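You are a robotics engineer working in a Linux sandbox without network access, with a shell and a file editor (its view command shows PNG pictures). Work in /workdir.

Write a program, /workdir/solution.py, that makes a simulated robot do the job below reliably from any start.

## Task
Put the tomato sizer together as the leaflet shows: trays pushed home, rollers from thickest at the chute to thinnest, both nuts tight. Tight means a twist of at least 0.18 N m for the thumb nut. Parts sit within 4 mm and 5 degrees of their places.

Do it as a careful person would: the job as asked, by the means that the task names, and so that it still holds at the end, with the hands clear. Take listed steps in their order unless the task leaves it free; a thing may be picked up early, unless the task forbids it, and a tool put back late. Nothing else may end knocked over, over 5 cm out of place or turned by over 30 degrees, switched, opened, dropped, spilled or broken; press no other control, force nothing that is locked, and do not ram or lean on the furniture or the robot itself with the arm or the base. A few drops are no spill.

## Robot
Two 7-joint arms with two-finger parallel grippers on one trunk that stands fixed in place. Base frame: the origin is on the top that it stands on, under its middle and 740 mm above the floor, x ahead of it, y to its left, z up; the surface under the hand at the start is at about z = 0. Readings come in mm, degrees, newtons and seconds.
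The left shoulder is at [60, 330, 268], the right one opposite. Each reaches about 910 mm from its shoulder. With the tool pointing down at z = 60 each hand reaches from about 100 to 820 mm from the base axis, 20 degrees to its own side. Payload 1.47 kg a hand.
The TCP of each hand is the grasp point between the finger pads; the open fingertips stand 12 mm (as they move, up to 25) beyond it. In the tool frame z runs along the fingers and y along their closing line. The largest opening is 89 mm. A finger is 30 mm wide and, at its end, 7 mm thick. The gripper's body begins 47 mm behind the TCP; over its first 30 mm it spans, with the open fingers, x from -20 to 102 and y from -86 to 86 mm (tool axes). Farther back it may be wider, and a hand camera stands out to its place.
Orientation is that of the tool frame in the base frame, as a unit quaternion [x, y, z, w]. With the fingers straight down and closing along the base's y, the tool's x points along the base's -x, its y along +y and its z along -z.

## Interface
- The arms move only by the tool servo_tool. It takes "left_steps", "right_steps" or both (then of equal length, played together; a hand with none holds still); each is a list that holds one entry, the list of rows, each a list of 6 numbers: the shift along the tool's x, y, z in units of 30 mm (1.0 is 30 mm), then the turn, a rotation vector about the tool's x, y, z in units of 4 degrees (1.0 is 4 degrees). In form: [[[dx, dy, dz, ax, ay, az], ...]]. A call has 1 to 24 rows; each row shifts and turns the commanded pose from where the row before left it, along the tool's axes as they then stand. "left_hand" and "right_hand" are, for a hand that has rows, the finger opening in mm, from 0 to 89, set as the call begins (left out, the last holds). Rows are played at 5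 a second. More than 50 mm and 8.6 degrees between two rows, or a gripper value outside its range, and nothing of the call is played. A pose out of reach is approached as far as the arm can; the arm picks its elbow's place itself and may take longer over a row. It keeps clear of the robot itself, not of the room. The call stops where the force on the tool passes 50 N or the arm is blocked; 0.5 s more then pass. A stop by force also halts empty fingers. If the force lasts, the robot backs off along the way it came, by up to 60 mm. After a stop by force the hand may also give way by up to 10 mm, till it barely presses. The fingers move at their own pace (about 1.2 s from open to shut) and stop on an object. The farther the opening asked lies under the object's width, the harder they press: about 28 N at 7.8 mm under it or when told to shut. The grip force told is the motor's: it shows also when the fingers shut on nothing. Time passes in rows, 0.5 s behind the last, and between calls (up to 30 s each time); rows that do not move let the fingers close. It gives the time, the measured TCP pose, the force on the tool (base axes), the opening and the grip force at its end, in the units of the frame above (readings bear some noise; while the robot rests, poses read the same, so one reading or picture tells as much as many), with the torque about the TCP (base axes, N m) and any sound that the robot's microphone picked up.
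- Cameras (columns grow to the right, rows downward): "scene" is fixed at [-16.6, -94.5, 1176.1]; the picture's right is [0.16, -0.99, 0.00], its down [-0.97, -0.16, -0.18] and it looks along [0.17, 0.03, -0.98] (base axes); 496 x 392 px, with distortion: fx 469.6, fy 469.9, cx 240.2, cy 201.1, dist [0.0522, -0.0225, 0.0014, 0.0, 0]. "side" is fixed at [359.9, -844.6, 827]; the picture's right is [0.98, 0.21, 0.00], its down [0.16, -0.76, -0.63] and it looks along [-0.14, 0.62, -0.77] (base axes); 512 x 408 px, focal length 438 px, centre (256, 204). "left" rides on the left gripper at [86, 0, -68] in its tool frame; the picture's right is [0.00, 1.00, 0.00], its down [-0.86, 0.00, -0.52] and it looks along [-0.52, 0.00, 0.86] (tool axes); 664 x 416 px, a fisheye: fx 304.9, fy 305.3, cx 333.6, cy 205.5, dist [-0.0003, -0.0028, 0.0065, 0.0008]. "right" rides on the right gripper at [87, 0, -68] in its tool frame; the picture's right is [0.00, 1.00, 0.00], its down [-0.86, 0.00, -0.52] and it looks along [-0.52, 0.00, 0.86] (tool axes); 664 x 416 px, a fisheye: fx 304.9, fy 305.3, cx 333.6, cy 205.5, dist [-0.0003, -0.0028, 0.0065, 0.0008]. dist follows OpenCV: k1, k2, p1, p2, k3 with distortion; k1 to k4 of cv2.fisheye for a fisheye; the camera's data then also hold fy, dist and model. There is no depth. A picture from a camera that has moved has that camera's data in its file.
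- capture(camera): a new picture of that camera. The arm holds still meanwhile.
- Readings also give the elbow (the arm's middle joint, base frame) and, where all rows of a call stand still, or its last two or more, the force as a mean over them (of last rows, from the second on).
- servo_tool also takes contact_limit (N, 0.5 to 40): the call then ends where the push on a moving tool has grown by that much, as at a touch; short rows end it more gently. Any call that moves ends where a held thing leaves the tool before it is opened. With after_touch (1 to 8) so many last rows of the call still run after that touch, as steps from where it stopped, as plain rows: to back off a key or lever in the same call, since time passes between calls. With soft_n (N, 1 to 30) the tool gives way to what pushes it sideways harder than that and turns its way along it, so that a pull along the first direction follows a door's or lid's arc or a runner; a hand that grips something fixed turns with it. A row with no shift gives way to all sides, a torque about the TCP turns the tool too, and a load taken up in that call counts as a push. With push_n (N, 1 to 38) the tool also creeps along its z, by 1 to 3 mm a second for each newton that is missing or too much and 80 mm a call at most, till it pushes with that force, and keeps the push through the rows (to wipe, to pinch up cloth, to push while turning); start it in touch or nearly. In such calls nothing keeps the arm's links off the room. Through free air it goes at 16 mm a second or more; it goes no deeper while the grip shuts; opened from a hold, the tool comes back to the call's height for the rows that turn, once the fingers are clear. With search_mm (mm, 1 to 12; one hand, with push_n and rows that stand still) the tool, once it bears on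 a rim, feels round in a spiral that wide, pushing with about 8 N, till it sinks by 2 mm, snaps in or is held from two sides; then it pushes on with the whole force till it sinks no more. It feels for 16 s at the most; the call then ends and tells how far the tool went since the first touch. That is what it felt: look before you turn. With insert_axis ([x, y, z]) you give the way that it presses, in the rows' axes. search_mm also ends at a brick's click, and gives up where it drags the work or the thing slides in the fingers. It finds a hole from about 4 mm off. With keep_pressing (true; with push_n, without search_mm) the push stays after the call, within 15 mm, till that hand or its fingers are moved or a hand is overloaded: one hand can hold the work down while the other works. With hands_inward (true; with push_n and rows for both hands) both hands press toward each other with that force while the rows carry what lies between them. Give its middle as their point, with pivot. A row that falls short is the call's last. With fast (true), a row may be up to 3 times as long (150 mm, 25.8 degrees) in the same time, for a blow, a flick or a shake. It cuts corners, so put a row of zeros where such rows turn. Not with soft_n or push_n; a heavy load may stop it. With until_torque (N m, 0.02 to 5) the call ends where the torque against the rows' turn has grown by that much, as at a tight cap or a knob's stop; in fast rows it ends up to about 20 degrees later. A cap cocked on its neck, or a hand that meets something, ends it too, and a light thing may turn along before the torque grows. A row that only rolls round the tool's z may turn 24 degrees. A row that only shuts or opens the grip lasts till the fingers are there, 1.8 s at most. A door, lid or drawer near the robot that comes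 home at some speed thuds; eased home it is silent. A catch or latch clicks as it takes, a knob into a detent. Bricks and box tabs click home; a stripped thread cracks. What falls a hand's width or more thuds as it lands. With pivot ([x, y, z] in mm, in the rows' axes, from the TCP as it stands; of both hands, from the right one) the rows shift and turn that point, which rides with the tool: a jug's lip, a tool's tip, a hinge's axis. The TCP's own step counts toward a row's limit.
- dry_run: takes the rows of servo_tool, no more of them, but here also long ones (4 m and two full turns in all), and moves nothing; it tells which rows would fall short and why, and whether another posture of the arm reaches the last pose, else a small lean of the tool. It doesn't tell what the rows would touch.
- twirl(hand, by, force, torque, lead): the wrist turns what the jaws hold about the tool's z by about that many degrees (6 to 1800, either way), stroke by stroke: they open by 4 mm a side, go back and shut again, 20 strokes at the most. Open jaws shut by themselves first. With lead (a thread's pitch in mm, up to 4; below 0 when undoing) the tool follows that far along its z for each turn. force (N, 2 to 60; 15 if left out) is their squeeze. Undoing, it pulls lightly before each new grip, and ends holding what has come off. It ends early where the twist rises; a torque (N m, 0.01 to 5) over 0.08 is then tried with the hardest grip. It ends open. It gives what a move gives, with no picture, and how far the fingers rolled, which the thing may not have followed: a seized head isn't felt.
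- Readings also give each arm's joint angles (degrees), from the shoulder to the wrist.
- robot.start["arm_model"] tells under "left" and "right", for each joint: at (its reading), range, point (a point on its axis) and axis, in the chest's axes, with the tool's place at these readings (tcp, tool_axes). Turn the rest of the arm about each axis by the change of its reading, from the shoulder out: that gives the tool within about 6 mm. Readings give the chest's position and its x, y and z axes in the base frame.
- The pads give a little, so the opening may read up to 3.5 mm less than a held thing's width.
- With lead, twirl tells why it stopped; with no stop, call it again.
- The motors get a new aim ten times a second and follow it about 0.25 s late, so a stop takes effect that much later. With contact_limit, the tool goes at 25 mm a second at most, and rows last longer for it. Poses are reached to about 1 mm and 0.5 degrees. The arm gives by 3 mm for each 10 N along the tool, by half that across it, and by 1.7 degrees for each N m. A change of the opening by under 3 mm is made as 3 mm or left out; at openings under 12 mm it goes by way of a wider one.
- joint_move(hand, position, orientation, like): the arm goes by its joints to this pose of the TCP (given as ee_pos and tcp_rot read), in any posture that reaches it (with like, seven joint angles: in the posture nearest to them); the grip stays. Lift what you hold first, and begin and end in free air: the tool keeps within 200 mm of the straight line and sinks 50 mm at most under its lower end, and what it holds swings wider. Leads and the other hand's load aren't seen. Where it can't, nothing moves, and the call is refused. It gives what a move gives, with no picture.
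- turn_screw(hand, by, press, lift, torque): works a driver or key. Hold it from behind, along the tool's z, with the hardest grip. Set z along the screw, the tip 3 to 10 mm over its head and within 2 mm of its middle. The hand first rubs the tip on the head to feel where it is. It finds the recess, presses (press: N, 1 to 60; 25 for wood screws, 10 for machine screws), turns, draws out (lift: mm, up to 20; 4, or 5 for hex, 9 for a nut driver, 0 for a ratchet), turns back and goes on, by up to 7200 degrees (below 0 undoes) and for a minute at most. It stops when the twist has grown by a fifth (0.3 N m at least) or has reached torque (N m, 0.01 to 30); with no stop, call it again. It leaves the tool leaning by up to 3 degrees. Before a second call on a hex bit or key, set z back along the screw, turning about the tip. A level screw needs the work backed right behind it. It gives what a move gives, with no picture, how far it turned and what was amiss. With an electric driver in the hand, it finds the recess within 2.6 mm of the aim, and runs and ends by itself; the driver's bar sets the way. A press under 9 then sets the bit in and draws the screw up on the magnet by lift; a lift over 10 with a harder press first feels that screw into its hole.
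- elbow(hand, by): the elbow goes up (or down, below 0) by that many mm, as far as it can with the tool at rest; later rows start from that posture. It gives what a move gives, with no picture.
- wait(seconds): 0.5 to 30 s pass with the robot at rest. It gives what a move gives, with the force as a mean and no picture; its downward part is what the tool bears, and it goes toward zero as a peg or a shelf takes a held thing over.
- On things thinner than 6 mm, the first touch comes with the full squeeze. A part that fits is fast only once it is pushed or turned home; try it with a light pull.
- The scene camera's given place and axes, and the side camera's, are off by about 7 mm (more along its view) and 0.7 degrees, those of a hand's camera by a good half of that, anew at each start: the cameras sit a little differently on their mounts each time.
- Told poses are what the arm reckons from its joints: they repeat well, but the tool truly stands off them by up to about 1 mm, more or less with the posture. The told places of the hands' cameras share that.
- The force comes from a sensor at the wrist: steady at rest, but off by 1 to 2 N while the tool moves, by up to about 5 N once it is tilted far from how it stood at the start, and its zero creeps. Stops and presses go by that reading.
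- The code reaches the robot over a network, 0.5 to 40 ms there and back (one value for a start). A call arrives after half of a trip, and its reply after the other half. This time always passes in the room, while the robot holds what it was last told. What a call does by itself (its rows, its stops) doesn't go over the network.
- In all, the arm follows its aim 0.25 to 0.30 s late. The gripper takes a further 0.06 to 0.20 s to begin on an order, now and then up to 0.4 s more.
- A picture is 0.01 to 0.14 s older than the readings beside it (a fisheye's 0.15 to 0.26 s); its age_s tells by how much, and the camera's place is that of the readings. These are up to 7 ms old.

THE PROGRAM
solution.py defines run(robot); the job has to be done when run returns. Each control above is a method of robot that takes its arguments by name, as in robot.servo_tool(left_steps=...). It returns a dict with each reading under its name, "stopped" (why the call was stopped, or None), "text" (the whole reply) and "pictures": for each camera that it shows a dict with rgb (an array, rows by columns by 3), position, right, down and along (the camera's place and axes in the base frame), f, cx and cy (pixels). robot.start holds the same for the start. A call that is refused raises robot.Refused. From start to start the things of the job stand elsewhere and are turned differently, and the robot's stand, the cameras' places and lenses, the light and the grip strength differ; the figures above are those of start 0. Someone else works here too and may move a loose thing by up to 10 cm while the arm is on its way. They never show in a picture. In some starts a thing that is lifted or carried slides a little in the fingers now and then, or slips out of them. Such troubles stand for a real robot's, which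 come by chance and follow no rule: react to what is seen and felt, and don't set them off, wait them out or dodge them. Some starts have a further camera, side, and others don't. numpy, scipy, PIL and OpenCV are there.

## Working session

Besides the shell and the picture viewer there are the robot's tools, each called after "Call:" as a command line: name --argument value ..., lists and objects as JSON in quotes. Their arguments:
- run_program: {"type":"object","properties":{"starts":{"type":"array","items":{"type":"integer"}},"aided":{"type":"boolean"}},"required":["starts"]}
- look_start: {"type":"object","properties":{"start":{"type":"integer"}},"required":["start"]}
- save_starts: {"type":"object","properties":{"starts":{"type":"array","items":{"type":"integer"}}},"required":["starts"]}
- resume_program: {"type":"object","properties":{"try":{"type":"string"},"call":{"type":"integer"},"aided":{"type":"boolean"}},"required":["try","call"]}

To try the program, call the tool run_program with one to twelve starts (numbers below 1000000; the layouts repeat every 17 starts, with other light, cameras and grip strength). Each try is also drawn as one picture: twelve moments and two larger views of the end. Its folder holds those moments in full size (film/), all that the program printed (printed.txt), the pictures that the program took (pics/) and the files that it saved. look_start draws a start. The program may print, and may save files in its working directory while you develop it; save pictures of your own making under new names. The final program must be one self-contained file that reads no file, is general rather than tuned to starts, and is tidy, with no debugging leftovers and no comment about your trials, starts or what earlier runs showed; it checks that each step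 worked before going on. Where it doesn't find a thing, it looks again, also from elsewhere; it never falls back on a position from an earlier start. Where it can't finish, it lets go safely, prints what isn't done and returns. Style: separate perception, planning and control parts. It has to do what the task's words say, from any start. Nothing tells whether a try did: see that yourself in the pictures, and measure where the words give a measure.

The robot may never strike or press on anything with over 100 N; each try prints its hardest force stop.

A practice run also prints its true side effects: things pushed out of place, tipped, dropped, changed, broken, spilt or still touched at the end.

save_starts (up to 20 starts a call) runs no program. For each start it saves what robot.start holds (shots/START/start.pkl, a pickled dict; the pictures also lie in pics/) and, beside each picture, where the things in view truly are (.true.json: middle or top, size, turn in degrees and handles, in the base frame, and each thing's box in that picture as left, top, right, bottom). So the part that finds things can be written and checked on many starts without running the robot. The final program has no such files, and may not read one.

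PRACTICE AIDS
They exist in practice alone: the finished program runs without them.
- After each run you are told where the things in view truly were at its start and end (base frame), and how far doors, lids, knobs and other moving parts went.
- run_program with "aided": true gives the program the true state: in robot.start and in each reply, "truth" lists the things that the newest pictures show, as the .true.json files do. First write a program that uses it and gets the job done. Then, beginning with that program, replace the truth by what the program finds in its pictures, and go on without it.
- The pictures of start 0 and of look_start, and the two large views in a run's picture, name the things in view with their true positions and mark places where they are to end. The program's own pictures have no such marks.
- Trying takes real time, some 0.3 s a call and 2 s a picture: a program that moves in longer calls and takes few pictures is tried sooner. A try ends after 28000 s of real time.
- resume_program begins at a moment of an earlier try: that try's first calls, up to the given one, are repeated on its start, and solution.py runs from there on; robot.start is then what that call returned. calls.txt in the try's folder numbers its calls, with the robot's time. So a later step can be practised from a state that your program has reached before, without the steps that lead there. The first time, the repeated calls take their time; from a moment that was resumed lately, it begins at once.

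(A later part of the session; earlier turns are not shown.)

```bash
cd /workdir && cat src/f_job.py | sed -n 1,300p
```

```text
class Job:
    """Finds the things, then fits one part after the other and checks each."""
    SURVEY = ((-170, -280), (90, -280), (90, 300), (-130, 300))
    SWEEP = ((-200, 0), (-60, -440), (170, -440), (0, -220), (0, 220), (200, 380), (-250, 180),
             (-250, -180), (-60, 430), (110, 0), (-250, -420), (-250, 400))
    ROUND_ABOUT = ((0, 30, -30), (-120, -90, -150), (120, 90, 150))
    PARKED_JOINTS = [-75, -15, 0, 115, 0, 80, 0]
    NUT_TORQUE = 0.3
    MOST_MOVES, MOST_SETBACKS = 60, 9

    def __init__(self, robot):
        self.robot = robot
        self.arms = [Arm(robot, side) for side in ("right", "left")]
        self.scene = Scene([arm.shoulder for arm in self.arms])
        self.planner = Planner(self.scene)
        self.held, self.jammed, self.shifted = None, set(), []

    @property
    def fitters(self):
        """The arms that have their own fix on the sizer."""
        return [arm for arm in self.arms if arm.sizer is not None]

    def waiting(self, seats=SEATS):
        return [seat for seat in seats if seat not in self.scene.fitted]

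    def due(self):
        """The empty seats of the first step that isn't finished."""
        return next(filter(None, map(self.waiting, STEPS)), [])

    # ---- moving about

    def way_to(self, arm, target, grasp=None):
        return self.planner.route(arm, arm.aim, target, grasp, arm.roll)

    def park(self, arm):
        """Brings an arm up and out of the way, into its plain posture."""
        if arm.parked:
            return
        spot = from_polar(arm, [330, -75 * arm.sign, 320, -180, 0, 0])
        above = shift(z=max(0.0, 320 - arm.aim[2, 3])) @ arm.aim
        try:
            arm.follow(self.way_to(arm, spot) or line(arm.aim, above, 40) + line(above, spot, 40), OPEN)
        except Setback:
            arm.rise(max(0.0, 350 - arm.pose[2, 3]))
            if arm.pose[2, 3] < 250:
                raise
        if distance(arm.pose, spot) > 10 or np.abs(arm.joints - self.PARKED_JOINTS).max() > 80:
            arm.untwist(spot, self.PARKED_JOINTS)
            dbg('  untwist', arm.side, arm.joints, arm.reply['stopped'])  # DEV
        arm.parked = True

    def ready(self, arm, target, *legs):
        """The route to target, if the arm can follow it and then the further legs; else None."""
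        for other in self.arms:
            if other is not arm or arm.twisted:
                self.park(other)
        route = self.way_to(arm, target)
        return route if route and arm.reaches(route, *legs) else None

    def view(self, arms, target, reach, pitches=(-25, -10, 10), **options):
        """A picture of a point by one of the hands; None if none of them gets there."""
        for arm, tool in itertools.islice(self.planner.viewpoints(arms, target, reach, pitches, **options), 8):
            route = self.ready(arm, tool)
            if route:
                arm.follow(route, OPEN)
                return arm.look()
        return None

    def views_round(self, arms, target, reach, sides, pitches=(0, -12, 10, -25)):
        views = [self.view(arms, target, reach, pitches, yaws=yaws) for yaws in sides]
        return [view for view in views if view]

    # ---- finding things

    def fixed_views(self):
        for arm in self.arms:
            self.park(arm)
        return [View(self.robot.capture(camera=name)["pictures"][name])
                for name in self.robot.start["pictures"] if name not in ("left", "right")]

    def sizer_views(self):
        """Pictures that may show the sizer: those of the fixed cameras, then more and more from the hands."""
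        yield from self.fixed_views()
        for arm, azimuth in itertools.product(self.arms, (20, -20, 55)):
            tool = from_polar(arm, [300, arm.sign * azimuth, 320, -30 if azimuth > 0 else -330, 0, 0])
            route = self.ready(arm, tool)
            if route:
                arm.follow(route, OPEN)
                yield arm.look()

    def locate_sizer(self):
        for view in self.sizer_views():
            score, pose = find_sizer(view)
            if score > 0.5:
                self.scene.sizer = pose
                return
        raise Stuck("the sizer is nowhere to be seen")

    def locate_leaflet(self):
        for yaws in ((0,), (-25, 25), (-45, 45)):
            view = self.view(self.arms, apply(self.scene.sizer, [190, 0, 130]), 330, (20, 5), yaws=yaws)
            self.scene.leaflet = view and find_leaflet(view, self.scene.sizer)
            if self.scene.leaflet is not None:
                return

    def calibrate(self, arm):
        """Takes the arm's own fix on the sizer, and with it the mount of its camera."""
        views = self.views_round([arm], apply(self.scene.sizer, [0, 0, WALL_TOP]), 220,
                                 ((0, 30, -30), (-90, -60, -120), (90, 60, 120)), (-25, -10, 10))
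        if not views:
            return
        mount = mount_by_fingers(views)
        views = [View(view.picture, view.tool, view.gap, mount) for view in views]
        _, rough = max(map(find_sizer, views), key=lambda found: found[0])
        for notches in (0, 1, -1):
            mount, sizer, support = calibrate(views, rough @ shift(y=notches * (NOTCHES[0] - NOTCHES[1])))
            dbg('calibrate', arm.side, len(views), six_of(sizer), round(support, 2))  # DEV
            if support > 0.72:
                arm.mount, arm.sizer, self.scene.sizer = mount, sizer, sizer
                return

    def inspect(self, target, reach):
        view = self.view(self.fitters, target, reach) or self.view(self.arms, target, reach)
        if view:
            self.scene.notice(view)

    def examine(self, kind, target):
        """Looks at a place from three sides for a part that may lie any way."""
        views = self.views_round(self.fitters, target + [0, 0, 25], 190 + 0.5 * kind.size[0], self.ROUND_ABOUT)
        note('examine', kind=kind.name, target=target, scene=self.scene, views=len(views), mounts={a.side: a.mount for a in self.arms})  # DEV
        thing = len(views) > 1 and locate(views, kind, target, self.scene.cover(kind.colour))
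        if thing and self.scene.within(thing.middle):
            self.scene.add(thing)
        for view in views:
            self.scene.notice(view)

    def survey(self):
        self.locate_sizer()
        self.locate_leaflet()
        for arm in sorted(self.arms, key=lambda arm: arm.parked):
            self.calibrate(arm)
        if not self.fitters:
            raise Setback("no hand gets a clear view of the sizer")
        for x, y in self.SURVEY:
            self.inspect(apply(self.scene.sizer, [x, y, 0]), 400)
        dbg('known', len(self.scene.loose), self.scene.leaflet is not None, self.scene.rack_filled)  # DEV

    def follow_leads(self, kind, visited, most):
        """Looks closely at the likeliest places where a missing part's colour was seen."""
        scene = self.scene
        for _ in range(most):
            lead = next((lead for lead in scene.leads(kind)
                         if all(np.linalg.norm(lead - other) > 70 for other in visited)), None)
            if lead is None or not scene.missing(kind):
                return
            dbg('lead', kind.name, lead)  # DEV
            visited.append(lead)
            if kind.colour not in scene.upset:
                self.inspect(lead, 300)
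            if scene.missing(kind):
                self.examine(kind, lead)

    def search(self, kind):
        """Looks about for the missing parts of a kind: by the hints, with the fixed cameras, then all over the table."""
        scene, visited = self.scene, []
        self.follow_leads(kind, visited, 2)
        for place in (None, *self.SWEEP):
            if not scene.missing(kind):
                return
            scene.hints.clear()
            if place is None:
                for view in self.fixed_views():
                    scene.notice(view)
                if kind.colour in scene.upset:
                    scene.hint(kind, scene.sizer[:3, 3])
            else:
                self.inspect(apply(scene.sizer, [*place, 0]), 380)
            self.follow_leads(kind, visited, 3 if place is None else 1)

    def seen_in_seat(self, views, arm, seat):
        """Whether the views show a part in its seat. All but the trays are either home or far from it."""
        scene, home = self.scene, Thing(seat.kind, arm.sizer @ seat.home)
        if not views:
            return False
        thing = refit(views, home, 4, scene.cover(seat.kind.colour, scene.fitted.get(seat)), (3, 3, 2, 1, 1, 2))
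        error = np.linalg.norm(thing.ends - home.ends, axis=1).max()
        dbg('  confirm' if len(views) == 1 else '  review', seat.name, six_of(inverse(home.pose) @ thing.pose), round(error, 1), round(thing.support, 2), round(thing.shown, 2))  # DEV
        return thing.support > 0.45 and error < (4 if seat.kind.family == "tray" and len(views) > 1 else 8)

    def overview(self, arm):
        """Pictures of the sizer from three sides."""
        return self.views_round([arm], apply(arm.sizer, [-20, 0, 50]), 280, ((0, 20, -20), (-60, -80, -40), (60, 80, 40)))

    def review(self):
        """Looks at the sizer and sets right which seats count as filled."""
        scene, due = self.scene, self.due()
        arm = min(self.fitters, key=lambda arm: np.linalg.norm(arm.shoulder - scene.sizer[:2, 3]))
        views = self.overview(arm)
        note('review', side=arm.side, mount=arm.mount, sizer=arm.sizer, scene=scene, views=len(views))  # DEV
        for seat in reversed(SEATS) if len(views) > 1 else ():
            if seat in scene.fitted:
                if not self.planner.locked(seat) and not self.seen_in_seat(views, arm, seat):
                    print(f"The {seat.name} is out of its place.")
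                    self.lose(seat.kind, scene.fitted.pop(seat).middle)
            elif seat in due and seat.kind.family in ("roller", "bar") and scene.missing(seat.kind):
                if self.seen_in_seat(views, arm, seat):
                    scene.fitted[seat] = Thing(seat.kind, arm.sizer @ seat.home)

    def lose(self, kind, point):
        """Notes that a part lies near a point in a way that isn't known."""
        self.scene.upset.add(kind.colour)
        self.scene.hint(kind, point)

    # ---- taking and carrying

    def choose(self, plans):
        """Goes to look at the thing of the first plan that its arm can carry out, and gives that plan."""
        failures = collections.Counter()
        for plan in itertools.islice(plans, 300):
            arm, grasp, tools = plan.arm, plan.grasp, plan.tools()
            above = grasp.before()
            if failures[arm, grasp] > 2 or any(map(arm.shuns, [grasp.tool, above] + tools)):
                continue
            lifted = shift(z=HOVER) @ self.planner.way_out(grasp.thing) @ grasp.tool
            carry = self.planner.route(arm, lifted, tools[0], grasp)
            route = carry and self.ready(arm, above, [grasp.tool, lifted], carry, tools[1:])
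            dbg('  try', arm.side, plan.seat.name if plan.seat else 'aside ' + grasp.thing.kind.name, polar(arm, grasp.tool).round(), polar(arm, tools[0]).round(), grasp.opening, bool(carry), bool(route))  # DEV
            if route:
                arm.follow(route, OPEN)
                return plan
            failures[arm, grasp] += 1
            if failures.total() > 80:
                break
        return None

    def aim_at(self, plan):
        """Looks once more from just above the thing and moves the grasp to where it is."""
        arm, grasp, scene = plan.arm, plan.grasp, self.scene
        view, old = arm.look(), grasp.thing
        thing = refit([view], old, 7, scene.cover(old.kind.colour, old))
        dbg('  refit', old.kind.name, six_of(inverse(old.pose) @ thing.pose), round(thing.support, 2), round(thing.shown, 2))  # DEV
        if thing.support < 0.6 and (old.laid_out or scene.gone(view, old)):
            raise Setback(f"the {old.kind.name} isn't where it was")
        if thing.support >= 0.6:
            old.pose = thing.pose
        old.quality = np.inf
        scene.notice(view)
        if self.planner.room_to_pick(arm, grasp).min() < 0.3:
            raise Setback(f"there is no room to take the {thing.kind.name}")

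    def pick(self, plan):
        arm, grasp, thing = plan.arm, plan.grasp, plan.grasp.thing
        try:
            self.aim_at(plan)
            arm.follow(line(arm.aim, grasp.before(HOVER - 12), 3), grasp.opening)
            if arm.move(grasp.tool, 3.5, contact_limit=6):
                if plan.seat or np.linalg.norm((arm.pose - grasp.tool)[:3, 3]) > 5:
                    raise Setback(f"the fingers don't get down to the {thing.kind.name}")
                arm.rise(1.0)
                grasp.hand = inverse(thing.pose) @ arm.aim
            arm.grip(0)
            if not grasp.holds(arm.gap):
                raise Setback(f"the fingers didn't close on the {thing.kind.name}")
            if plan.seat and thing.kind.family != "roller":
                self.check_hold(plan, lifted=False)
        except Setback:
            self.back_off(plan, thing)
            raise
        finally:
            self.scene.forget(thing)
        self.held, arm.dropped = plan, False
        self.lift(plan, thing)

    def back_off(self, plan, thing):
        """Leaves a part that couldn't be taken, by the way that the hand came."""
        arm, grasp, self.held = plan.arm, plan.grasp, None
        self.lose(thing.kind, thing.middle)
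        arm.failed.append(grasp.tool)
        arm.grip(max(arm.gap, grasp.opening))
        if grasp.lengthwise:
            arm.move(grasp.before(), 12)

    def lift(self, plan, thing):
        """Raises the held part from where it lies. One that is caught on something is left there."""
        arm, low = plan.arm, plan.arm.aim
        free = self.planner.way_out(thing) @ low
        if "force" in (arm.play(path([low, free, shift(z=20) @ free], 5), contact_limit=12) or ""):
            arm.move(low, 4, contact_limit=12)
            self.back_off(plan, thing)
            raise Setback(f"the {thing.kind.name} is caught on something")
        arm.follow(line(arm.aim, shift(z=HOVER) @ free, 15))

    def check_hold(self, plan, lifted=True):
        """Measures how the part now sits between the fingers."""
        arm, grasp = plan.arm, plan.grasp
        kind, view = grasp.thing.kind, arm.look()
        guess = arm.pose @ inverse(grasp.hand)
        if not lifted:
```

```bash
cd /workdir && cat src/f_job.py | sed -n 300,600p
```

```text
        if not lifted:
            guess[2, 3] = grasp.thing.pose[2, 3]
        thing = find_in_hand(view, Thing(kind, guess), Cover(self.scene.fixtures()[:2], []), lifted)
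        dbg('  hold', six_of(shift(z=-17) @ inverse(arm.pose) @ thing.pose @ grasp.hand @ shift(z=17)), round(thing.support, 2), round(thing.marked, 2))  # DEV
        note('hold', kind=kind.name, side=arm.side, mount=arm.mount, hand=grasp.hand, fitted=thing.pose)  # DEV
        if not grasp.holds(arm.gap) or thing.merit < 0.5 or kind is BAR and thing.marked < 0.35:
            raise Setback(f"the {kind.name} isn't seen as expected between the fingers")
        grasp.hand = inverse(thing.pose) @ arm.pose

    def carry(self, plan):
        route = self.way_to(plan.arm, plan.tools()[0], plan.grasp)
        if not route:
            raise Setback(f"there is no clear way for the {plan.grasp.thing.kind.name}")
        inject(self, plan, route)  # DEV
        plan.arm.follow(route)

    def release(self, plan):
        """Lets go and draws the fingers up along their pads."""
        arm, self.held = plan.arm, None
        arm.grip(plan.grasp.width + slackening(arm.aim))
        clear = shift(*35 * level_axes([0, 0, 0], arm.aim[:3, 1])[:3, 2]) @ arm.aim
        arm.follow(line(arm.aim, clear, 12) + line(clear, shift(z=HOVER - 35) @ clear, 18))

    def put_down(self, plan):
        """Carries the held part to a free spot and leaves it there."""
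        self.carry(plan)
        thing = Thing(plan.grasp.thing.kind, plan.way[-1])
        height = plan.arm.touch_down(plan.tools()[-1], beyond=4.0 * (thing.lowest < 0.1))
        self.release(plan)
        if thing.kind.colour in self.scene.upset or height > 4:
            self.lose(thing.kind, thing.middle)
        else:
            self.scene.add(thing)

    def put_away_held(self):
        """Puts the part in the hand on a free spot."""
        arm, grasp = self.held.arm, self.held.grasp
        self.lift(self.held, self.held.thing())
        grasp.thing.pose = self.held.thing().pose
        for plan in itertools.islice(self.planner.aside(self.fitters, [grasp], holder=arm), 16):
            route = self.way_to(arm, plan.tools()[0], grasp)
            if route and arm.reaches(route, plan.tools()[1:]):
                return self.put_down(plan)
        raise Stuck(f"there is no free spot for the {grasp.thing.kind.name}")

    # ---- fitting

    def insert_tray(self, plan):
        """Sets a tray on the plate and slides it part of the way into its bay."""
        arm, (_, low, *inward) = plan.arm, plan.tools()
        height = arm.touch_down(low)
        dbg('  tray height', round(height, 1))  # DEV
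        if abs(height) > 3.9:
            raise Setback("the tray didn't come down on the plate")
        for aside, lift in ((0, 0), (1.2, 0), (-1.2, 0), (0, 1.2), (0, -1.2)):
            way = [shift(*arm.sizer[:3, :3] @ [0, aside, height + lift]) @ tool for tool in (low, *inward)]
            arm.move(way[0], 4)
            if not arm.play(path(way, 3), contact_limit=9):
                return
            dbg('  tray blocked', six_of(inverse(inward[-1]) @ arm.pose), arm.force)  # DEV
            passed = [tool for tool in way[1:] if (arm.pose - tool)[:3, 3] @ arm.sizer[:3, 0] > 0]
            if arm.play(path([arm.aim, *passed[::-1], way[0]], 3), contact_limit=20):
                break
        raise Setback("the tray doesn't go into its bay")

    def push_home(self, tray, seat):
        """Pushes a tray that stands in its bay till it meets the back wall. Gives the arm that did it."""
        hitches = 0
        for arm, gap, (above, start, near, home) in itertools.islice(self.planner.pushes(self.fitters, tray, seat), 24):
            route = self.ready(arm, above, [start, near, home])
            dbg('  push try', arm.side, gap, polar(arm, start).round(), bool(route))  # DEV
            if not route:
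                continue
            arm.follow(route, gap)
            if arm.move(start, 3, contact_limit=6):
                arm.missed.append(start)
                arm.move(above, 10)
                hitches += 1
                if hitches < 3:
                    continue
                raise Setback(f"the fingers don't get down in front of the {seat.name}")
            inward = arm.sizer[:3, 0]
            arm.move(near, 4, contact_limit=15)
            for force in (12, 25):
                arm.move(shift(*5 * inward) @ home, 2, contact_limit=force)
                short = (home - arm.pose)[:3, 3] @ inward
                dbg('  push', round(short, 1), arm.force, arm.reply['stopped'])  # DEV
                if short < 1.5:
                    break
            back = shift(*-min(15, np.linalg.norm((arm.aim - start)[:3, 3])) * inward) @ arm.aim
            arm.follow(line(arm.aim, back, 8) + line(back, shift(z=HOVER) @ back, 20))
            if short < 2.5:
                return arm
            break
        self.jammed.add(seat)
        raise Setback(f"the {seat.name} can't be pushed home")

    def lay_in(self, plan):
        """Lowers a roller into its notches or a bar over its stud and pins."""
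        arm, home = plan.arm, plan.tools()[-1]
        height = arm.touch_down(home, force=4)
        dbg('  lay', round(height, 1), arm.force)  # DEV
        if height > 2.5:
            arm.feel(8)
            dbg('  feel', six_of(shift(*-home[:3, 3]) @ arm.pose)[:3], arm.reply['stopped'])  # DEV
        if arm.pose[2, 3] - home[2, 3] > 2.5:
            raise Setback(f"the {plan.seat.name} doesn't go down")

    def start_thread(self, plan):
        """Turns a nut onto its stud till a light pull shows that it has caught."""
        arm, home = plan.arm, plan.tools()[1]
        height = arm.touch_down(home)
        dbg('  nut touch', round(height, 1), arm.force, (arm.pose - home)[:2, 3])  # DEV
        for _ in range(2):
            arm.play([arm.aim @ turn(z=20 * k) for k in range(8)], push_n=5)
            bearing_at = arm.pose[2, 3]  # DEV
            caught = arm.move(shift(z=6) @ arm.aim, 1, contact_limit=4)
            dbg('  nut start', round(bearing_at - home[2, 3], 1), round(arm.pose[2, 3] - home[2, 3], 1), arm.force, caught)  # DEV
            if caught:
                arm.play([arm.aim] * 2, push_n=3)
                return
            arm.play([arm.aim @ turn(z=-20 * k) for k in range(8)])
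            arm.touch_down(home)
            arm.feel(8)
            dbg('  feel', six_of(shift(*-home[:3, 3]) @ arm.pose)[:3], arm.reply['stopped'])  # DEV
        raise Setback(f"the {plan.seat.name} doesn't catch its thread")

    def screw_on(self, plan):
        """Runs a nut down till it is tight on the bar. One that jams in its first turns is taken off again."""
        arm, turned = plan.arm, 0.0
        home = plan.tools()[1]  # DEV
        self.start_thread(plan)
        for _ in range(8):
            stopped = arm.twirl(by=1440, lead=1.0, torque=self.NUT_TORQUE)
            turned += arm.rolled
            dbg('  twirl', (arm.pose - home)[:3, 3], turned, stopped)  # DEV
            if "torque asked" in (stopped or ""):
                if turned > 4 * 360:
                    return
                break
        for _ in range(4):
            if arm.twirl(by=-1440, lead=-1.0, torque=3 * self.NUT_TORQUE) and plan.grasp.holds(arm.gap):
                break
        raise Setback(f"the {plan.seat.name} didn't turn tight")

    def fit_part(self, plan):
        arm, seat, kind = plan.arm, plan.seat, plan.seat.kind
        self.carry(plan)
        self.check_hold(plan)
        if not fit_for_seating(kind, plan.grasp.hand) or self.planner.room_to_place(plan).min() < -1:
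            raise Setback(f"the {kind.name} has slid in the fingers")
        arm.follow(line(arm.aim, plan.tools()[0], 5))
        {"tray": self.insert_tray, "nut": self.screw_on}.get(kind.family, self.lay_in)(plan)
        self.finish(seat, plan.thing(), plan)

    def finish(self, seat, thing, plan=None):
        """Lets go of a part that is in its seat or (a tray) on its way in, and makes sure that it ends up home."""
        try:
            if plan:
                self.release(plan)
            arm = self.push_home(thing, seat) if seat.kind.family == "tray" else plan.arm
            arm.grip(OPEN)
            if not self.seen_in_seat([arm.look()], arm, seat) and not self.seen_in_seat(self.overview(arm), arm, seat):
                raise Setback(f"the {seat.name} isn't seen in its place")
        except Setback:
            self.lose(thing.kind, thing.middle)
            raise
        self.scene.fitted[seat], self.shifted = Thing(seat.kind, arm.sizer @ seat.home), []

    # ---- the whole job

    def transfers(self, seats):
        """What to do next, in groups by preference: fit a part, clear its way, lay it better, or make room round it."""
        planner, arms, loose = self.planner, self.fitters, self.scene.loose

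        def aside(things):
            return (plans for thing in things if not thing.laid_out or self.shifted.count(thing.kind) < 3
                    for plans in planner.ways_aside(arms, thing))

        wanted = [thing for thing in loose if any(thing.kind is seat.kind for seat in seats)]
        in_the_way = [thing for thing in loose if clearances(thing.points, planner.approaches()).min() < 0]
        crowded = [thing.solid for thing in wanted + in_the_way]
        yield from aside(thing for thing in loose if not thing.laid_out and thing.lowest > 1)
        yield planner.to_seats(arms, seats, skews=(0, 3, -3))
        yield from aside(thing for thing in in_the_way if thing.lowest < 5)
        if seats[0].kind.family == "tray":
            yield planner.to_seats(arms, seats, skews=(6, -6, 9, -9))
        yield from aside(thing for thing in in_the_way if thing.lowest >= 5)
        yield from aside(wanted)
        yield from aside(thing for thing in loose if thing not in wanted and clearances(thing.points, crowded, 50).min() < 50)

    def advance(self):
        """Makes the next move of the first step that isn't finished."""
        seats = self.due()
        for seat in seats:
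            if self.scene.missing(seat.kind):
                self.search(seat.kind)
        seats = seats if seats[0].kind.family == "tray" else seats[:1]
        for seat in seats:
            for thing in self.scene.known(seat.kind):
                if thing.kind.family == "tray" and self.planner.in_bay(thing, seat) and seat not in self.jammed:
                    self.scene.forget(thing)
                    return self.finish(seat, thing)
        wanted = [thing for seat in seats for thing in self.scene.known(seat.kind)]
        if not wanted:
            raise Stuck(f"the {seats[0].kind.name} is nowhere to be seen")
        plan = next(filter(None, map(self.choose, self.transfers(seats))), None)
        if not plan:
            for thing in wanted:
                self.scene.forget(thing)
                self.lose(thing.kind, thing.middle)
            raise Setback(f"no hand can take the {wanted[0].kind.name}")
        dbg('PLAN', plan.seat.name if plan.seat else 'aside', plan.arm.side, plan.arm.reply['time'])  # DEV
        self.pick(plan)
        self.jammed = {seat for seat in self.jammed if seat.kind is not plan.grasp.thing.kind}
        if plan.seat:
            self.fit_part(plan)
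        else:
            if plan.grasp.thing.laid_out:
                self.shifted.append(plan.grasp.thing.kind)
            self.put_down(plan)

    def recover(self):
        """Frees the hands after a setback and sees what has become of the part."""
        plan = self.held
        if plan and plan.grasp.holds(plan.arm.gap) and not plan.arm.dropped:
            self.put_away_held()
        elif plan:
            self.held = None
            self.lose(plan.grasp.thing.kind, plan.thing().middle)
            dbg('  LOST at', apply(inverse(self.scene.sizer), plan.arm.pose[:3, 3]), 'from', apply(inverse(self.scene.sizer), plan.grasp.thing.pose[:3, 3]))  # DEV
        for arm in self.arms:
            if not arm.parked:
                if arm.gap > 5:
                    arm.grip(min(OPEN, arm.gap + RELEASE))
                arm.rise(max(0.0, 170 - arm.pose[2, 3]))
                arm.grip(OPEN)
        if plan and plan.arm.dropped: where(self, plan.grasp.thing.kind)  # DEV
        if self.fitters and self.scene.hints and distance(self.scene.hints[0][1], self.scene.sizer) < 170:
            self.review()

    def assemble(self):
        surveyed, troubled, setbacks = False, False, collections.Counter()
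        for _ in range(self.MOST_MOVES):
            try:
                if troubled:
                    self.recover()
                    troubled = False
                if not surveyed:
                    self.survey()
                    surveyed = True
                if self.waiting():
                    self.advance()
                if not self.waiting():
                    self.review()
                    if not self.waiting():
                        return
            except (Setback, self.robot.Refused) as setback:
                setbacks[len(self.scene.fitted)] += 1
                if max(setbacks.values()) > self.MOST_SETBACKS:
                    raise
                print(f"Trying again: {setback}.")
                troubled = True
        raise Stuck("it takes too many tries")

    def withdraw(self):
        """Sets down what is still held, straight below, and parks both arms."""
        if self.held:
            arm = self.held.arm
            arm.touch_down(shift(z=-arm.pose[2, 3]) @ arm.pose)
            self.release(self.held)
        for arm in self.arms:
            self.park(arm)

    def run(self):
        for task in (self.assemble, self.withdraw):
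            try:
                task()
            except (Stuck, Setback, self.robot.Refused) as trouble:
                print(f"Giving up: {trouble}.")
        missing = ", ".join(seat.name for seat in self.waiting())
        print(f"Not done: {missing}." if missing else "The sizer is put together.")


def run(robot):
    Job(robot).run()
```

```bash
cd /workdir && cat src/d_plan.py
```

```text
# =============================================================================
# Planning
# =============================================================================

OPEN, RELEASE = 89.0, 8.0
HOVER = 70.0
SWING_RADIUS = 280.0
STEEPEST = 63.0
SHOULDER_HEIGHT, WRIST, WRIST_OFFSET = 268.0, 247.0, 76.0
UPPER_ARM_LENGTH, FOREARM_LENGTH, FOREARM_KINK = 298.0, 351.0, 12.8
FOREARM = box_points(box((-55, 300), (-65, 65), (-65, 0)), 30)


@functools.cache
def hand_points(gap, spacing):
    return np.vstack([box_points(bounds, spacing) for bounds in gripper_boxes(gap)])


def arm_points(arm, tools, gap, spacing=7):
    """Points on the gripper and under the forearm, one set for each of some tool poses."""
    sets = []
    for tool in tools:
        wrist = apply(tool, [0, 0, -WRIST])
        sets.append(np.vstack([apply(tool, hand_points(round(gap), spacing)),
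                               apply(shift(*wrist) @ turn(z=bearing(arm.shoulder - wrist[:2])), FOREARM)]))
    return np.array(sets)


def crowding(rooms):
    """The cost of passing solids at these distances."""
    return np.inf if rooms.min() < 1.0 else ((8.0 - rooms).clip(0) ** 2).sum() / 10


def polar(arm, tool):
    """A tool pose as radius and azimuth from the shoulder, height, wrist angle and lean."""
    offset, (yaw, lean) = tool[:2, 3] - arm.shoulder, yaw_and_lean(tool)
    wrist = wrap(arm.sign * (yaw - bearing(offset)) + 180) - 180
    return np.r_[np.hypot(*offset), bearing(offset), tool[2, 3], wrist, lean]


def from_polar(arm, values):
    radius, azimuth, height, wrist, *lean = values
    position = apply(turn(z=azimuth), [radius, 0, height]) + [*arm.shoulder, 0]
    return shift(*position) @ turn(z=azimuth + arm.sign * wrist) @ turn(*lean) @ DOWN


def stretch_and_bend(arm, tool):
    """How far the wrist is from the shoulder, and the angle between forearm and fingers with the elbow up."""
    offset = apply(tool, [0, 0, -WRIST]) - [*arm.shoulder, SHOULDER_HEIGHT]
    outward = unit(offset * [1, 1, 0])
    fingers = np.arctan2(tool[2, 2], tool[:3, 2] @ outward)
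    wrist = complex(offset @ outward, offset[2]) - WRIST_OFFSET * 1j * np.exp(1j * fingers)
    cosine = (FOREARM_LENGTH ** 2 + abs(wrist) ** 2 - UPPER_ARM_LENGTH ** 2) / (2 * FOREARM_LENGTH * abs(wrist))
    return abs(wrist), np.degrees(np.angle(wrist) - np.arccos(np.clip(cosine, -1, 1)) - fingers) - FOREARM_KINK


def strain(arm, tool):
    """How awkward a tool pose is for an arm; infinite where it is plainly out of reach or would flip the wrist."""
    _, azimuth, _, wrist, *_ = polar(arm, tool)
    stretch, bend = stretch_and_bend(arm, tool)
    if not 70 < stretch < 640 or bend < -15 or abs(wrist + 180) > 170 or abs(azimuth) > 150 or slant(tool @ DOWN) > STEEPEST:
        return np.inf
    from_other_shoulder = np.linalg.norm(apply(tool, [0, 0, -WRIST])[:2] - arm.shoulder * [1, -1])
    excess = np.array([(185 - stretch) / 40, (stretch - 500) / 70, (12 - bend) / 10, (abs(wrist + 180) - 100) / 40,
                       (arm.sign * azimuth - 45) / 25, (330 - from_other_shoulder) / 60])
    return float((excess.clip(0) ** 2).sum())


def in_order(candidates, *further_costs):
    """Candidates (cost, item) from the cheapest on. The further costs are worked out only when needed."""
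    heap = [(cost, k, 0, item) for k, (cost, item) in enumerate(candidates) if np.isfinite(cost)]
    heapq.heapify(heap)
    while heap:
        cost, k, done, item = heapq.heappop(heap)
        if done == len(further_costs):
            yield item
        elif np.isfinite(cost := cost + further_costs[done](item)):
            heapq.heappush(heap, (cost, k, done + 1, item))


@dataclass(eq=False)
class Grasp:
    """A way to take a thing: the tool's pose in the thing's axes, the width held and the opening before.

    The hand comes from straight above, or (lengthwise) along its fingers.
    """
    thing: Thing
    hand: np.ndarray
    width: float
    opening: float
    cost: float
    lengthwise: bool = False

    @property
    def tool(self):
        return self.thing.pose @ self.hand

    @property
    def load(self):
        """The thing's points in the tool's axes."""
        return apply(inverse(self.hand), self.thing.kind.points)

    def before(self, way=HOVER):
        """The tool's pose that far before the grasp."""
        return self.tool @ shift(z=-way) if self.lengthwise else shift(z=way) @ self.tool

    def holds(self, gap):
        return abs(gap - self.width) < min(3.0, 0.6 * self.width)


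def grasps(thing):
    """Grasps from above across a part's width, and across its height where it lies on its side."""
    kind, upright = thing.kind, slant(thing.pose) < 30
    places, depths, leans = {
        "tray": ((-22, -34, -10, 0, 28) if abs(thing.pose[2, 2]) > 0.7 else (-40, 40),
                 (6,) if thing.pose[2, 2] < -0.7 else (-2,), (0, 10, 20, 32)),
        "roller": ((0,) if thing.laid_out else (0, 22, -22), (-10, -4), (0, 14, 28)),
        "bar": ((0, -50, 50, -90, 90), (-2,) if upright else (3,), (0, 14)),
        "nut": ((0,), (-4,) if thing.lowest < 1 else (-4, 0, 3), (0, 15, 28) if upright else (0, 15))}[kind.family]
    stances = [(0, depth, lean, (depth - depths[0]) / 3 + (lean / 20) ** 2)
               for depth in depths for lean in {*leans, *np.negative(leans)}]
    if kind is NUT and not upright:
        stances += [(-9, -4, -55, 1), (4, -4, 28, 2)] if slant(thing.pose) > 135 else [(-1, -4, -55, 1), (-6, -4, 28, 1)]
    closings = [(1, turn(z=heading)[:3, 1]) for heading in range(0, 360, 20 if kind is NUT else 180)]
    closings += [(2, [0, 0, sign]) for sign in (-1, 1) if kind.family != "roller"]
    for (axis, closing), place in itertools.product(closings, places):
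        closing, width = thing.pose[:3, :3] @ closing, kind.size[axis]
        if abs(closing[2]) > 0.5:
            continue
        axes = level_axes(apply(thing.pose, kind.middle + [place, 0, 0]), closing)
        for (ahead, depth, lean, cost), room in itertools.product(stances, (18, 9)):
            height = max(depth, 2.5 + 15 * abs(np.sin(np.radians(lean))) - axes[2, 3])
            tool = axes @ hand_pose([ahead, 0, height], 0, lean) @ shift(z=-tip_reach(width))
            cost += abs(place - places[0]) / 25 + (room < 18) * 0.7 + 20 * closing[2] ** 2
            yield Grasp(thing, inverse(thing.pose) @ tool, width, width + room, cost)


def pinches(kind):
    """Where a part can be pinched: a point, how far that may vary, the closing axis and the width."""
    if kind is NUT:
        return [((0, 0, 11), (0, 0, 3), 1, kind.size[1]), (kind.middle, (0, 0, 0), 2, kind.size[2])]
    if kind.family == "roller":
        return [((0, 0, 0), (36, 0, 0), 1, kind.size[1])] + [((s * 56, 0, 0), (3, 0, 0), 1, 8) for s in (-1, 1)]
    across = [(kind.middle, (kind.size / 2 - 4) * (np.arange(3) != axis), axis, kind.size[axis]) for axis in (1, 2)]
    walls = [((0, s * 23.5, 27), (35, 0, 0), 1, 3) for s in (-1, 1)] + [((51.5, 0, 27), (0, 0, 0), 0, 3)]
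    return across if kind is BAR else across + walls + [((-72, 0, 23), (4, 0, 3), 1, 9)]


def odd_grasps(thing, chance, count=4000):
    """Random grasps for a part in a tight place: also by a wall, a tab or an axle, from well aslant, with a pad's edge."""
    kind, places = thing.kind, pinches(thing.kind)
    shell = [(thing.pose, TRAY_SHELL if kind.family == "tray" else kind.boxes)]
    for _ in range(count):
        point, spread, axis, width = places[chance.integers(len(places))]
        point = np.add(point, np.multiply(spread, chance.uniform(-1, 1, 3)))
        spin, lean, aside, past = chance.uniform((-180, -60, -11, 3), (180, 35, 11, 8))
        closing = turn(x=spin * (kind.family == "roller"), z=spin * (kind is NUT))[:3, axis] * chance.choice((-1, 1))
        axes = level_axes(apply(thing.pose, point), thing.pose[:3, :3] @ closing)
        tool = axes @ hand_pose([0, 0, 0], 0, lean) @ shift(aside, 0, past - tip_reach(width))
        points = apply(tool, hand_points(round(width + 9), 7))
        if abs(axes[2, 1]) < 0.55 and points[:, 2].min() > 1.5 and distances(points, shell, 3).min() > 2.4:
            cost = ((lean / 30) ** 2 + 10 * axes[2, 1] ** 2 + (aside / 8) ** 2 + (8 - past) / 3
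                    + np.linalg.norm(point - kind.middle) / 40)
            yield from (Grasp(thing, inverse(thing.pose) @ tool, width, width + room, cost + (room < 18), True) for room in (18, 9))


def rolled(tool):
    """Whether one finger is well below the other."""
    return abs(tool[2, 1]) > 0.6


def slackening(tool):
    """How far the fingers open to let go."""
    return RELEASE / 2 if rolled(tool) else RELEASE


def quarter_turns(kind, pose):
    """How many quarter turns a part is from the right way up once it has settled."""
    return round(slant(kind.settled(pose)) / 90)


def outcomes(grasp):
    """Poses over the origin in which a held part can be let go, with their costs.

    A part that lies on a wrong side is also tipped, as far as it takes to make it fall on the next one.
    Tipped over a finger, it has to stand on the table with its edge, or it would swing back.
    """
    kind, pose = grasp.thing.kind, grasp.thing.kind.settled(grasp.thing.pose)
    poses, turns = [pose], quarter_turns(kind, pose)
    if turns:
        axis, angle = ((pose @ grasp.hand)[:3, 1], 90) if kind is NUT else (pose[:3, 0], 48 if turns == 1 else 58)
        poses += [turn(*sign * angle * axis) @ pose for sign in (-1, 1)]
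    for pose in poses:
        pose = kind.laid(turn(z=-yaw_and_lean(pose @ grasp.hand)[0]) @ pose)
        tool = pose @ grasp.hand
        room = apply(tool, hand_points(round(grasp.width + slackening(tool)), 25))[:, 2].min()
        fall = max(0.0, (0.0 if rolled(tool) else 1.5) - room)
        if fall <= (0 if rolled(tool) else 12) and slant(tool @ DOWN) < STEEPEST:
            yield 8 * quarter_turns(kind, pose) + fall / 4, shift(z=fall) @ pose


def fit_for_seating(kind, hand):
    """Bars have to be held near the middle, and nuts on the axis that they are turned about."""
    aside = np.linalg.norm(apply(hand, [0, 0, 17])[:2])
    if kind is NUT:
        return aside < 3 and slant(hand) > 174
    return kind is not BAR or aside < 9 and slant(hand) > 165


def ways_in(seat, skews):
    """The ways into a seat with their costs.

    To get past something in front of its bay, a tray may enter askew and straighten as its nose goes in.
    """
    home, family = seat.home, seat.kind.family
    if family == "tray":
        mouth = np.array([4 - WALL_OUTER, home[1, 3], 0])
        return [(abs(skew) / 2 + (rest - 67) / 8,
                 [about(mouth, turn(z=np.clip(skew, -most, most))) @ shift(-short, 0, height) @ home
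                  for short, height, most in ((110, 12, 9), (110, 0, 9), (95, 0, 9), (85, 0, 4), (rest, 0, 0))])
                for skew in skews for rest in (67, 78)]
    if family == "nut":
        return [(0, [shift(z=z) @ home @ turn(z=heading - twist) for z, twist in ((16, 0), (0, 0), (0, 70), (0, 140))])
                for heading in range(0, 360, 30)]
    return [(0, [shift(z=z) @ home @ turn(z=heading) for z in (34 if family == "roller" else 27, 0)]) for heading in (0, 180)]


@dataclass(eq=False)
class Transfer:
    """One arm takes a thing and brings it through the poses of way, to a seat or (None) aside."""
    arm: object
    grasp: Grasp
    seat: Seat
    way: list

    def tools(self):
        return [pose @ self.grasp.hand for pose in self.way]

    def thing(self):
        """The part where the arm now holds it."""
        return Thing(self.grasp.thing.kind, self.arm.pose @ inverse(self.grasp.hand))


def forward(arm, end):
    """Polar poses from one in the narrow room beside the mast straight forward into the open."""
    tool = from_polar(arm, end)
    if arm.sign * end[1] < 70 or tool[0, 3] > 190:
        return [end]
    way = [polar(arm, shift(x=x) @ tool) for x in np.linspace(0, 210 - tool[0, 3], 4)]
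    return [np.r_[values[:3], end[3] + wrap(values[3] - end[3]), values[4:]] for values in way]


def detours(arm, first, last):
    """The corners of ways between two polar poses: round the shoulder, direct, and wide."""
    if np.abs(first - last)[[1, 3]].max() < 20:
        return [[first, last]]
    bend = np.array([0, 25, 0, -25 * arm.sign, 0, 0]) * np.sign(last[1] - first[1])
    swing, wide = ([np.r_[max(end[0], SWING_RADIUS), end[1:]] for end in ends] for ends in ((first, last), (first + bend, last - bend)))
    return [[first, *corners, last] for corners in (swing, [], wide)]


def courses(arm, first, last):
    """Ways between two polar poses as lists of small steps, the best first."""
    plans, out, back = detours(arm, first, last), forward(arm, first), forward(arm, last)
    if len(plans) > 1 and len(out + back) > 2:
        plans = [out + corners + back[::-1] for corners in detours(arm, out[-1], back[-1])] + plans
    for corners in plans:
        course = [first]
        for a, b in zip(corners, corners[1:]):
            change = b - a
            count = int(max(np.hypot(change[0], change[2]) / 32, abs(change[1]) * max(a[0], b[0]) / 1800,
                            abs(change[1] + arm.sign * change[3]) / 6.5, np.linalg.norm(change[4:]) / 4.5) + 0.99)
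            course += [a + change * (k + 1) / count for k in range(count)]
        yield course


class Planner:
    """Chooses arms, grasps and routes that keep clear of what the scene holds."""
    LOW_AIR = np.eye(4), np.array([box((-999, 1999), (-1999, 1999), (-50, 35))])

    def __init__(self, scene):
        self.scene, self.chance = scene, np.random.default_rng(0)

    def route(self, arm, start, end, grasp=None, roll=None):
        """Up, across and down, with the open hand or with a grasped thing; None if there is no clear way."""
        first, last = polar(arm, start), polar(arm, end)
        if roll is not None:
            first[3] = roll + wrap(first[3] - roll)
        solids = self.scene.solids(grasp and grasp.thing) + [self.LOW_AIR]
        best = np.inf, None
        for rank, course in enumerate(courses(arm, first, last)):
            for floor in range(max(70, int(min(first[2], last[2]))), 400, 25):
                effort = 2 * rank + (floor - min(first[2], last[2])) / 100
                if effort > best[0]:
                    break
                tools = [from_polar(arm, np.r_[values[:2], max(values[2], floor), values[3:]]) for values in course]
                rooms = distances(arm_points(arm, tools, grasp.width if grasp else OPEN, 25), solids, 20).min(axis=1)
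                if grasp:
                    load = np.array([apply(tool, grasp.load[::2]) for tool in tools])
                    rooms = np.minimum(rooms, np.minimum(distances(load, solids, 20),
                                                         distances(load, self.scene.columns, 8) + 12).min(axis=1))
                cost = effort + ((20 - rooms) ** 2).sum() / 20
                if rooms.min() > 3 and cost < best[0]:
                    best = cost, line(start, tools[0], 40) + tools[1:] + line(tools[-1], end, 40)
                if rooms.min() >= 20:
                    break
        return best[1]

    def viewpoints(self, arms, target, reach, pitches, yaws=range(0, 360, 30)):
        """Arms and tool poses from which the hand's camera sees a point from that far."""
        ahead = apply(HAND_CAMERA, [0, -0.15 * reach, reach])
        views = [(arm, hand_pose(target, yaw, pitch) @ shift(*-ahead), k + abs(wrap(yaw)) / 150)
                 for arm in arms for yaw in yaws for k, pitch in enumerate(pitches)]
        return in_order([(cost + strain(arm, tool) + arm.parked, (arm, tool)) for arm, tool, cost in views],
                        lambda view: crowding(clearances(arm_points(view[0], [view[1]], OPEN, 25), self.scene.solids(), 30) - 20))

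    def way_out(self, thing):
        """The shortest level shift that takes a part out from under the lintel or the chute; mostly none."""
        sizer, points = self.scene.sizer, thing.points
        if distances(points, [(sizer, SHELTERS)], 9).min() > 4:
            return np.eye(4)
        ways = np.arange(0, 141, 5)[:, None, None] * np.vstack([sizer[:3, :2].T, -sizer[:3, :2].T])
        walls, shelters = (distances(points + ways[:, :, None], [(sizer, boxes)], 5).min(axis=2) for boxes in (UPRIGHTS, SHELTERS))
        passable = np.logical_and.accumulate(walls > min(walls[0, 0], 0) - 1.5)
        return shift(*next(iter(ways[passable & (shelters > 4)]), ()))

    def room_to_pick(self, arm, grasp):
        free = self.way_out(grasp.thing) @ grasp.tool
        tools = [grasp.before(way) for way in (0, 25, 50)] + [shift(z=height) @ free for height in (0, 35, HOVER)]
        points = np.vstack([*arm_points(arm, tools, grasp.opening),
                            *arm_points(arm, [grasp.before(), shift(z=50) @ grasp.before()], OPEN)])
        return clearances(points, self.scene.solids(grasp.thing)) if points[:, 2].min() > 0.5 else np.zeros(1)

    def room_to_place(self, plan):
        scene, thing = self.scene, plan.grasp.thing
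        solids = scene.fixtures() + [other.solid for other in (scene.loose if plan.seat else scene.things()) if other is not thing]
        rooms = clearances(arm_points(plan.arm, plan.tools(), plan.grasp.width + RELEASE), solids)
        part = np.vstack([apply(pose, thing.kind.points) for pose in plan.way])
        others = [solid for solid in solids if solid[1] is not SIZER_BOXES] + scene.columns
        return np.r_[rooms, clearances(part, others) + 1]

    def buried(self, thing):
        """Whether another loose part lies on a thing."""
        above = np.vstack([thing.points + [0, 0, height] for height in (12, 24)])
        return clearances(above, [other.solid for other in self.scene.loose
                                  if other is not thing and other.middle[2] > thing.middle[2] + 3]).min() < -1

    def locked(self, seat):
        """Whether a fitted part can't leave its seat: a tight nut, and what lies under another fitted part."""
        fitted = self.scene.fitted
        return seat.kind is NUT or clearances(fitted[seat].points + [0, 0, 8], [
            thing.solid for other, thing in fitted.items() if other is not seat]).min() < 0

    def picking(self, arm, grasp):
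        cost = 0.5 * arm.parked + strain(arm, grasp.tool) + 3 * alike(grasp.tool, arm.failed, 10)
        return cost + crowding(self.room_to_pick(arm, grasp)) + 30 * self.buried(grasp.thing) if np.isfinite(cost) else cost

    def placing(self, plan):
        cost = max(strain(plan.arm, tool) for tool in plan.tools())
        return cost + crowding(self.room_to_place(plan)) if np.isfinite(cost) else cost

    def to_seats(self, arms, seats, skews):
        """Transfers that bring a known part straight to one of the seats, by preference to the first."""
        plans, picking = [], functools.cache(self.picking)
        for rank, seat in enumerate(seats):
            choice = [grasp for thing in self.scene.known(seat.kind) if thing.laid_out
                      for grasp in grasps(thing) if fit_for_seating(seat.kind, grasp.hand)]
            for arm, (cost, way) in itertools.product(arms, ways_in(seat, skews)):
                way = [arm.sizer @ pose for pose in way]
                plans += [(3.0 * rank + cost + grasp.cost, Transfer(arm, grasp, seat, way)) for grasp in choice]
        return in_order(plans, lambda plan: np.inf if strain(plan.arm, plan.grasp.tool) > 4 else picking(plan.arm, plan.grasp),
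                        self.placing)

    def approaches(self):
        """The room that the parts still to be fitted need: before the empty bays, and on the sizer."""
        boxes = [box((-200, -60), seat.home[1, 3] + np.array([-38, 38]), (0, 60))
                 for seat in STEPS[0] if seat not in self.scene.fitted]
        return [(self.scene.sizer, np.array(boxes + [box((-70, 70), (-130, 130), (0, 200))]))]

    def free_spots(self, arms, thing):
        """Places well apart on the table where a part is in nobody's way and easy to take again, with their costs."""
        kind, sizer = thing.kind, self.scene.sizer
        solids = self.scene.solids(thing) + self.scene.columns + self.approaches()
        spots = [sizer @ shift(*spot) @ turn(z=heading) for spot in level_grid((-280, 161), (-440, 441), 0, 40).reshape(-1, 3)
                 for heading in ((0,) if kind is NUT else (0, 90))]
        rooms = distances(np.array([apply(spot @ kind.sides[0], kind.points[::5]) for spot in spots]), solids, 80).min(axis=1)

        def easiest(arm, pose):
            return min(strain(arm, hand_pose([*pose[:2, 3], 40], yaw)) for yaw in (0, 120, 240))

        costs = [((80 - room) / 15 + distance(spot, thing.pose) / 200
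                  + min(easiest(arm, spot) + easiest(arm, sizer) for arm in arms), spot)
                 for room, spot in zip(rooms, spots) if room > 30 and distance(spot, thing.pose) > 50]
        chosen = []
        for cost, spot in sorted(costs, key=lambda entry: entry[0]):
            if not alike(spot, [other for _, other in chosen], 70):
                chosen.append((cost, spot))
        return chosen[:16]

    def aside(self, arms, options, holder=None):
        """Transfers that put a thing down on a free spot with one of the given grasps, nearer to the right way up."""
        kind, picking = options[0].thing.kind, functools.cache(self.picking)
        spots = [(cost, spot @ turn(z=heading)) for cost, spot in self.free_spots(arms, options[0].thing)
                 for heading in range(0, 360, 45 if kind is NUT else 180)]

        def tipping_on(plan):
            """How hard it will be to tip the part further where it lands."""
            landed = Thing(kind, tidy_pose(kind, kind.settled(plan.way[-1])))
            turns = quarter_turns(kind, landed.pose)
            useful = [grasp for grasp in grasps(landed) if any(quarter_turns(kind, pose) < turns for _, pose in outcomes(grasp))
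                      ] if turns else []
            return min([8.0 * turns] + [self.picking(arm, grasp) for grasp in useful for arm in arms])

        def transfers(arm, grasp, pose):
            return [(cost, Transfer(arm, grasp, None, [shift(z=z) @ spot @ pose for z in (90 if holder else 40, 0)])) for cost, spot in spots]

        holds = in_order([(grasp.cost + cost, (arm, grasp, pose)) for grasp in options for cost, pose in outcomes(grasp)
                          for arm in ([holder] if holder else arms)], lambda hold: 0.0 if holder else picking(*hold[:2]))
        for hold in holds:
            yield from itertools.islice(in_order(transfers(*hold), self.placing, tipping_on), 8 if holder else 3)

    def ways_aside(self, arms, thing):
        """Groups of transfers that put a thing aside: with the usual grasps, then with odd ones that have room."""
        yield self.aside(arms, list(grasps(thing)))
        solids = self.scene.solids(thing)
        roomy = [grasp for grasp in odd_grasps(thing, self.chance)
                 if distances(apply(grasp.tool, hand_points(round(grasp.opening), 7)), solids, 2).min() > 1]
        yield self.aside(arms, roomy[:400]) if roomy else ()

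    def in_bay(self, tray, seat):
        """Whether a tray stands with its nose in its bay, so that it can be pushed home."""
        offset = six_of(inverse(self.scene.sizer @ seat.home) @ tray.pose)
        return offset[0] > -100 and abs(offset[1]) < 8 and np.abs(offset[3:]).max() < 9

    def pushes(self, arms, tray, seat):
        """Arms, openings and tool poses that push a tray home by its end wall: astride its tab, or shut beside it."""
        plans = []
        for arm, (aside, gap), heading, lean in itertools.product(arms, ((0, 26), (23, 0), (-23, 0)), (0, 180), (12, 0, -12, -22)):
            home = arm.sizer @ seat.home
            ahead = (home - tray.pose)[:3, 3] @ home[:3, 0]
            start, near, end = (pose @ shift(-TRAY_HALF - out, aside, 14) @ turn(y=-tilt) @ shift(x=-15) @ hand_pose([0, 0, tip_reach(gap)], heading)
                                for pose, out, tilt in ((tray.pose, 8, lean), (home, min(15, ahead + 5), 12), (home, 0, 12)))
            tools = [shift(z=45) @ start, start, near, end]
            plans.append(((12 - lean) / 24 + (gap == 0) + 2 * arm.parked + max(strain(arm, tool) for tool in tools), (arm, gap, tools)))

        def room(plan):
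            arm, gap, (above, start, near, end) = plan
            return crowding(clearances(arm_points(arm, [above, start, *line(start, near, 20), end], gap), self.scene.solids(tray)) + 1)

        return in_order(plans, room)
```

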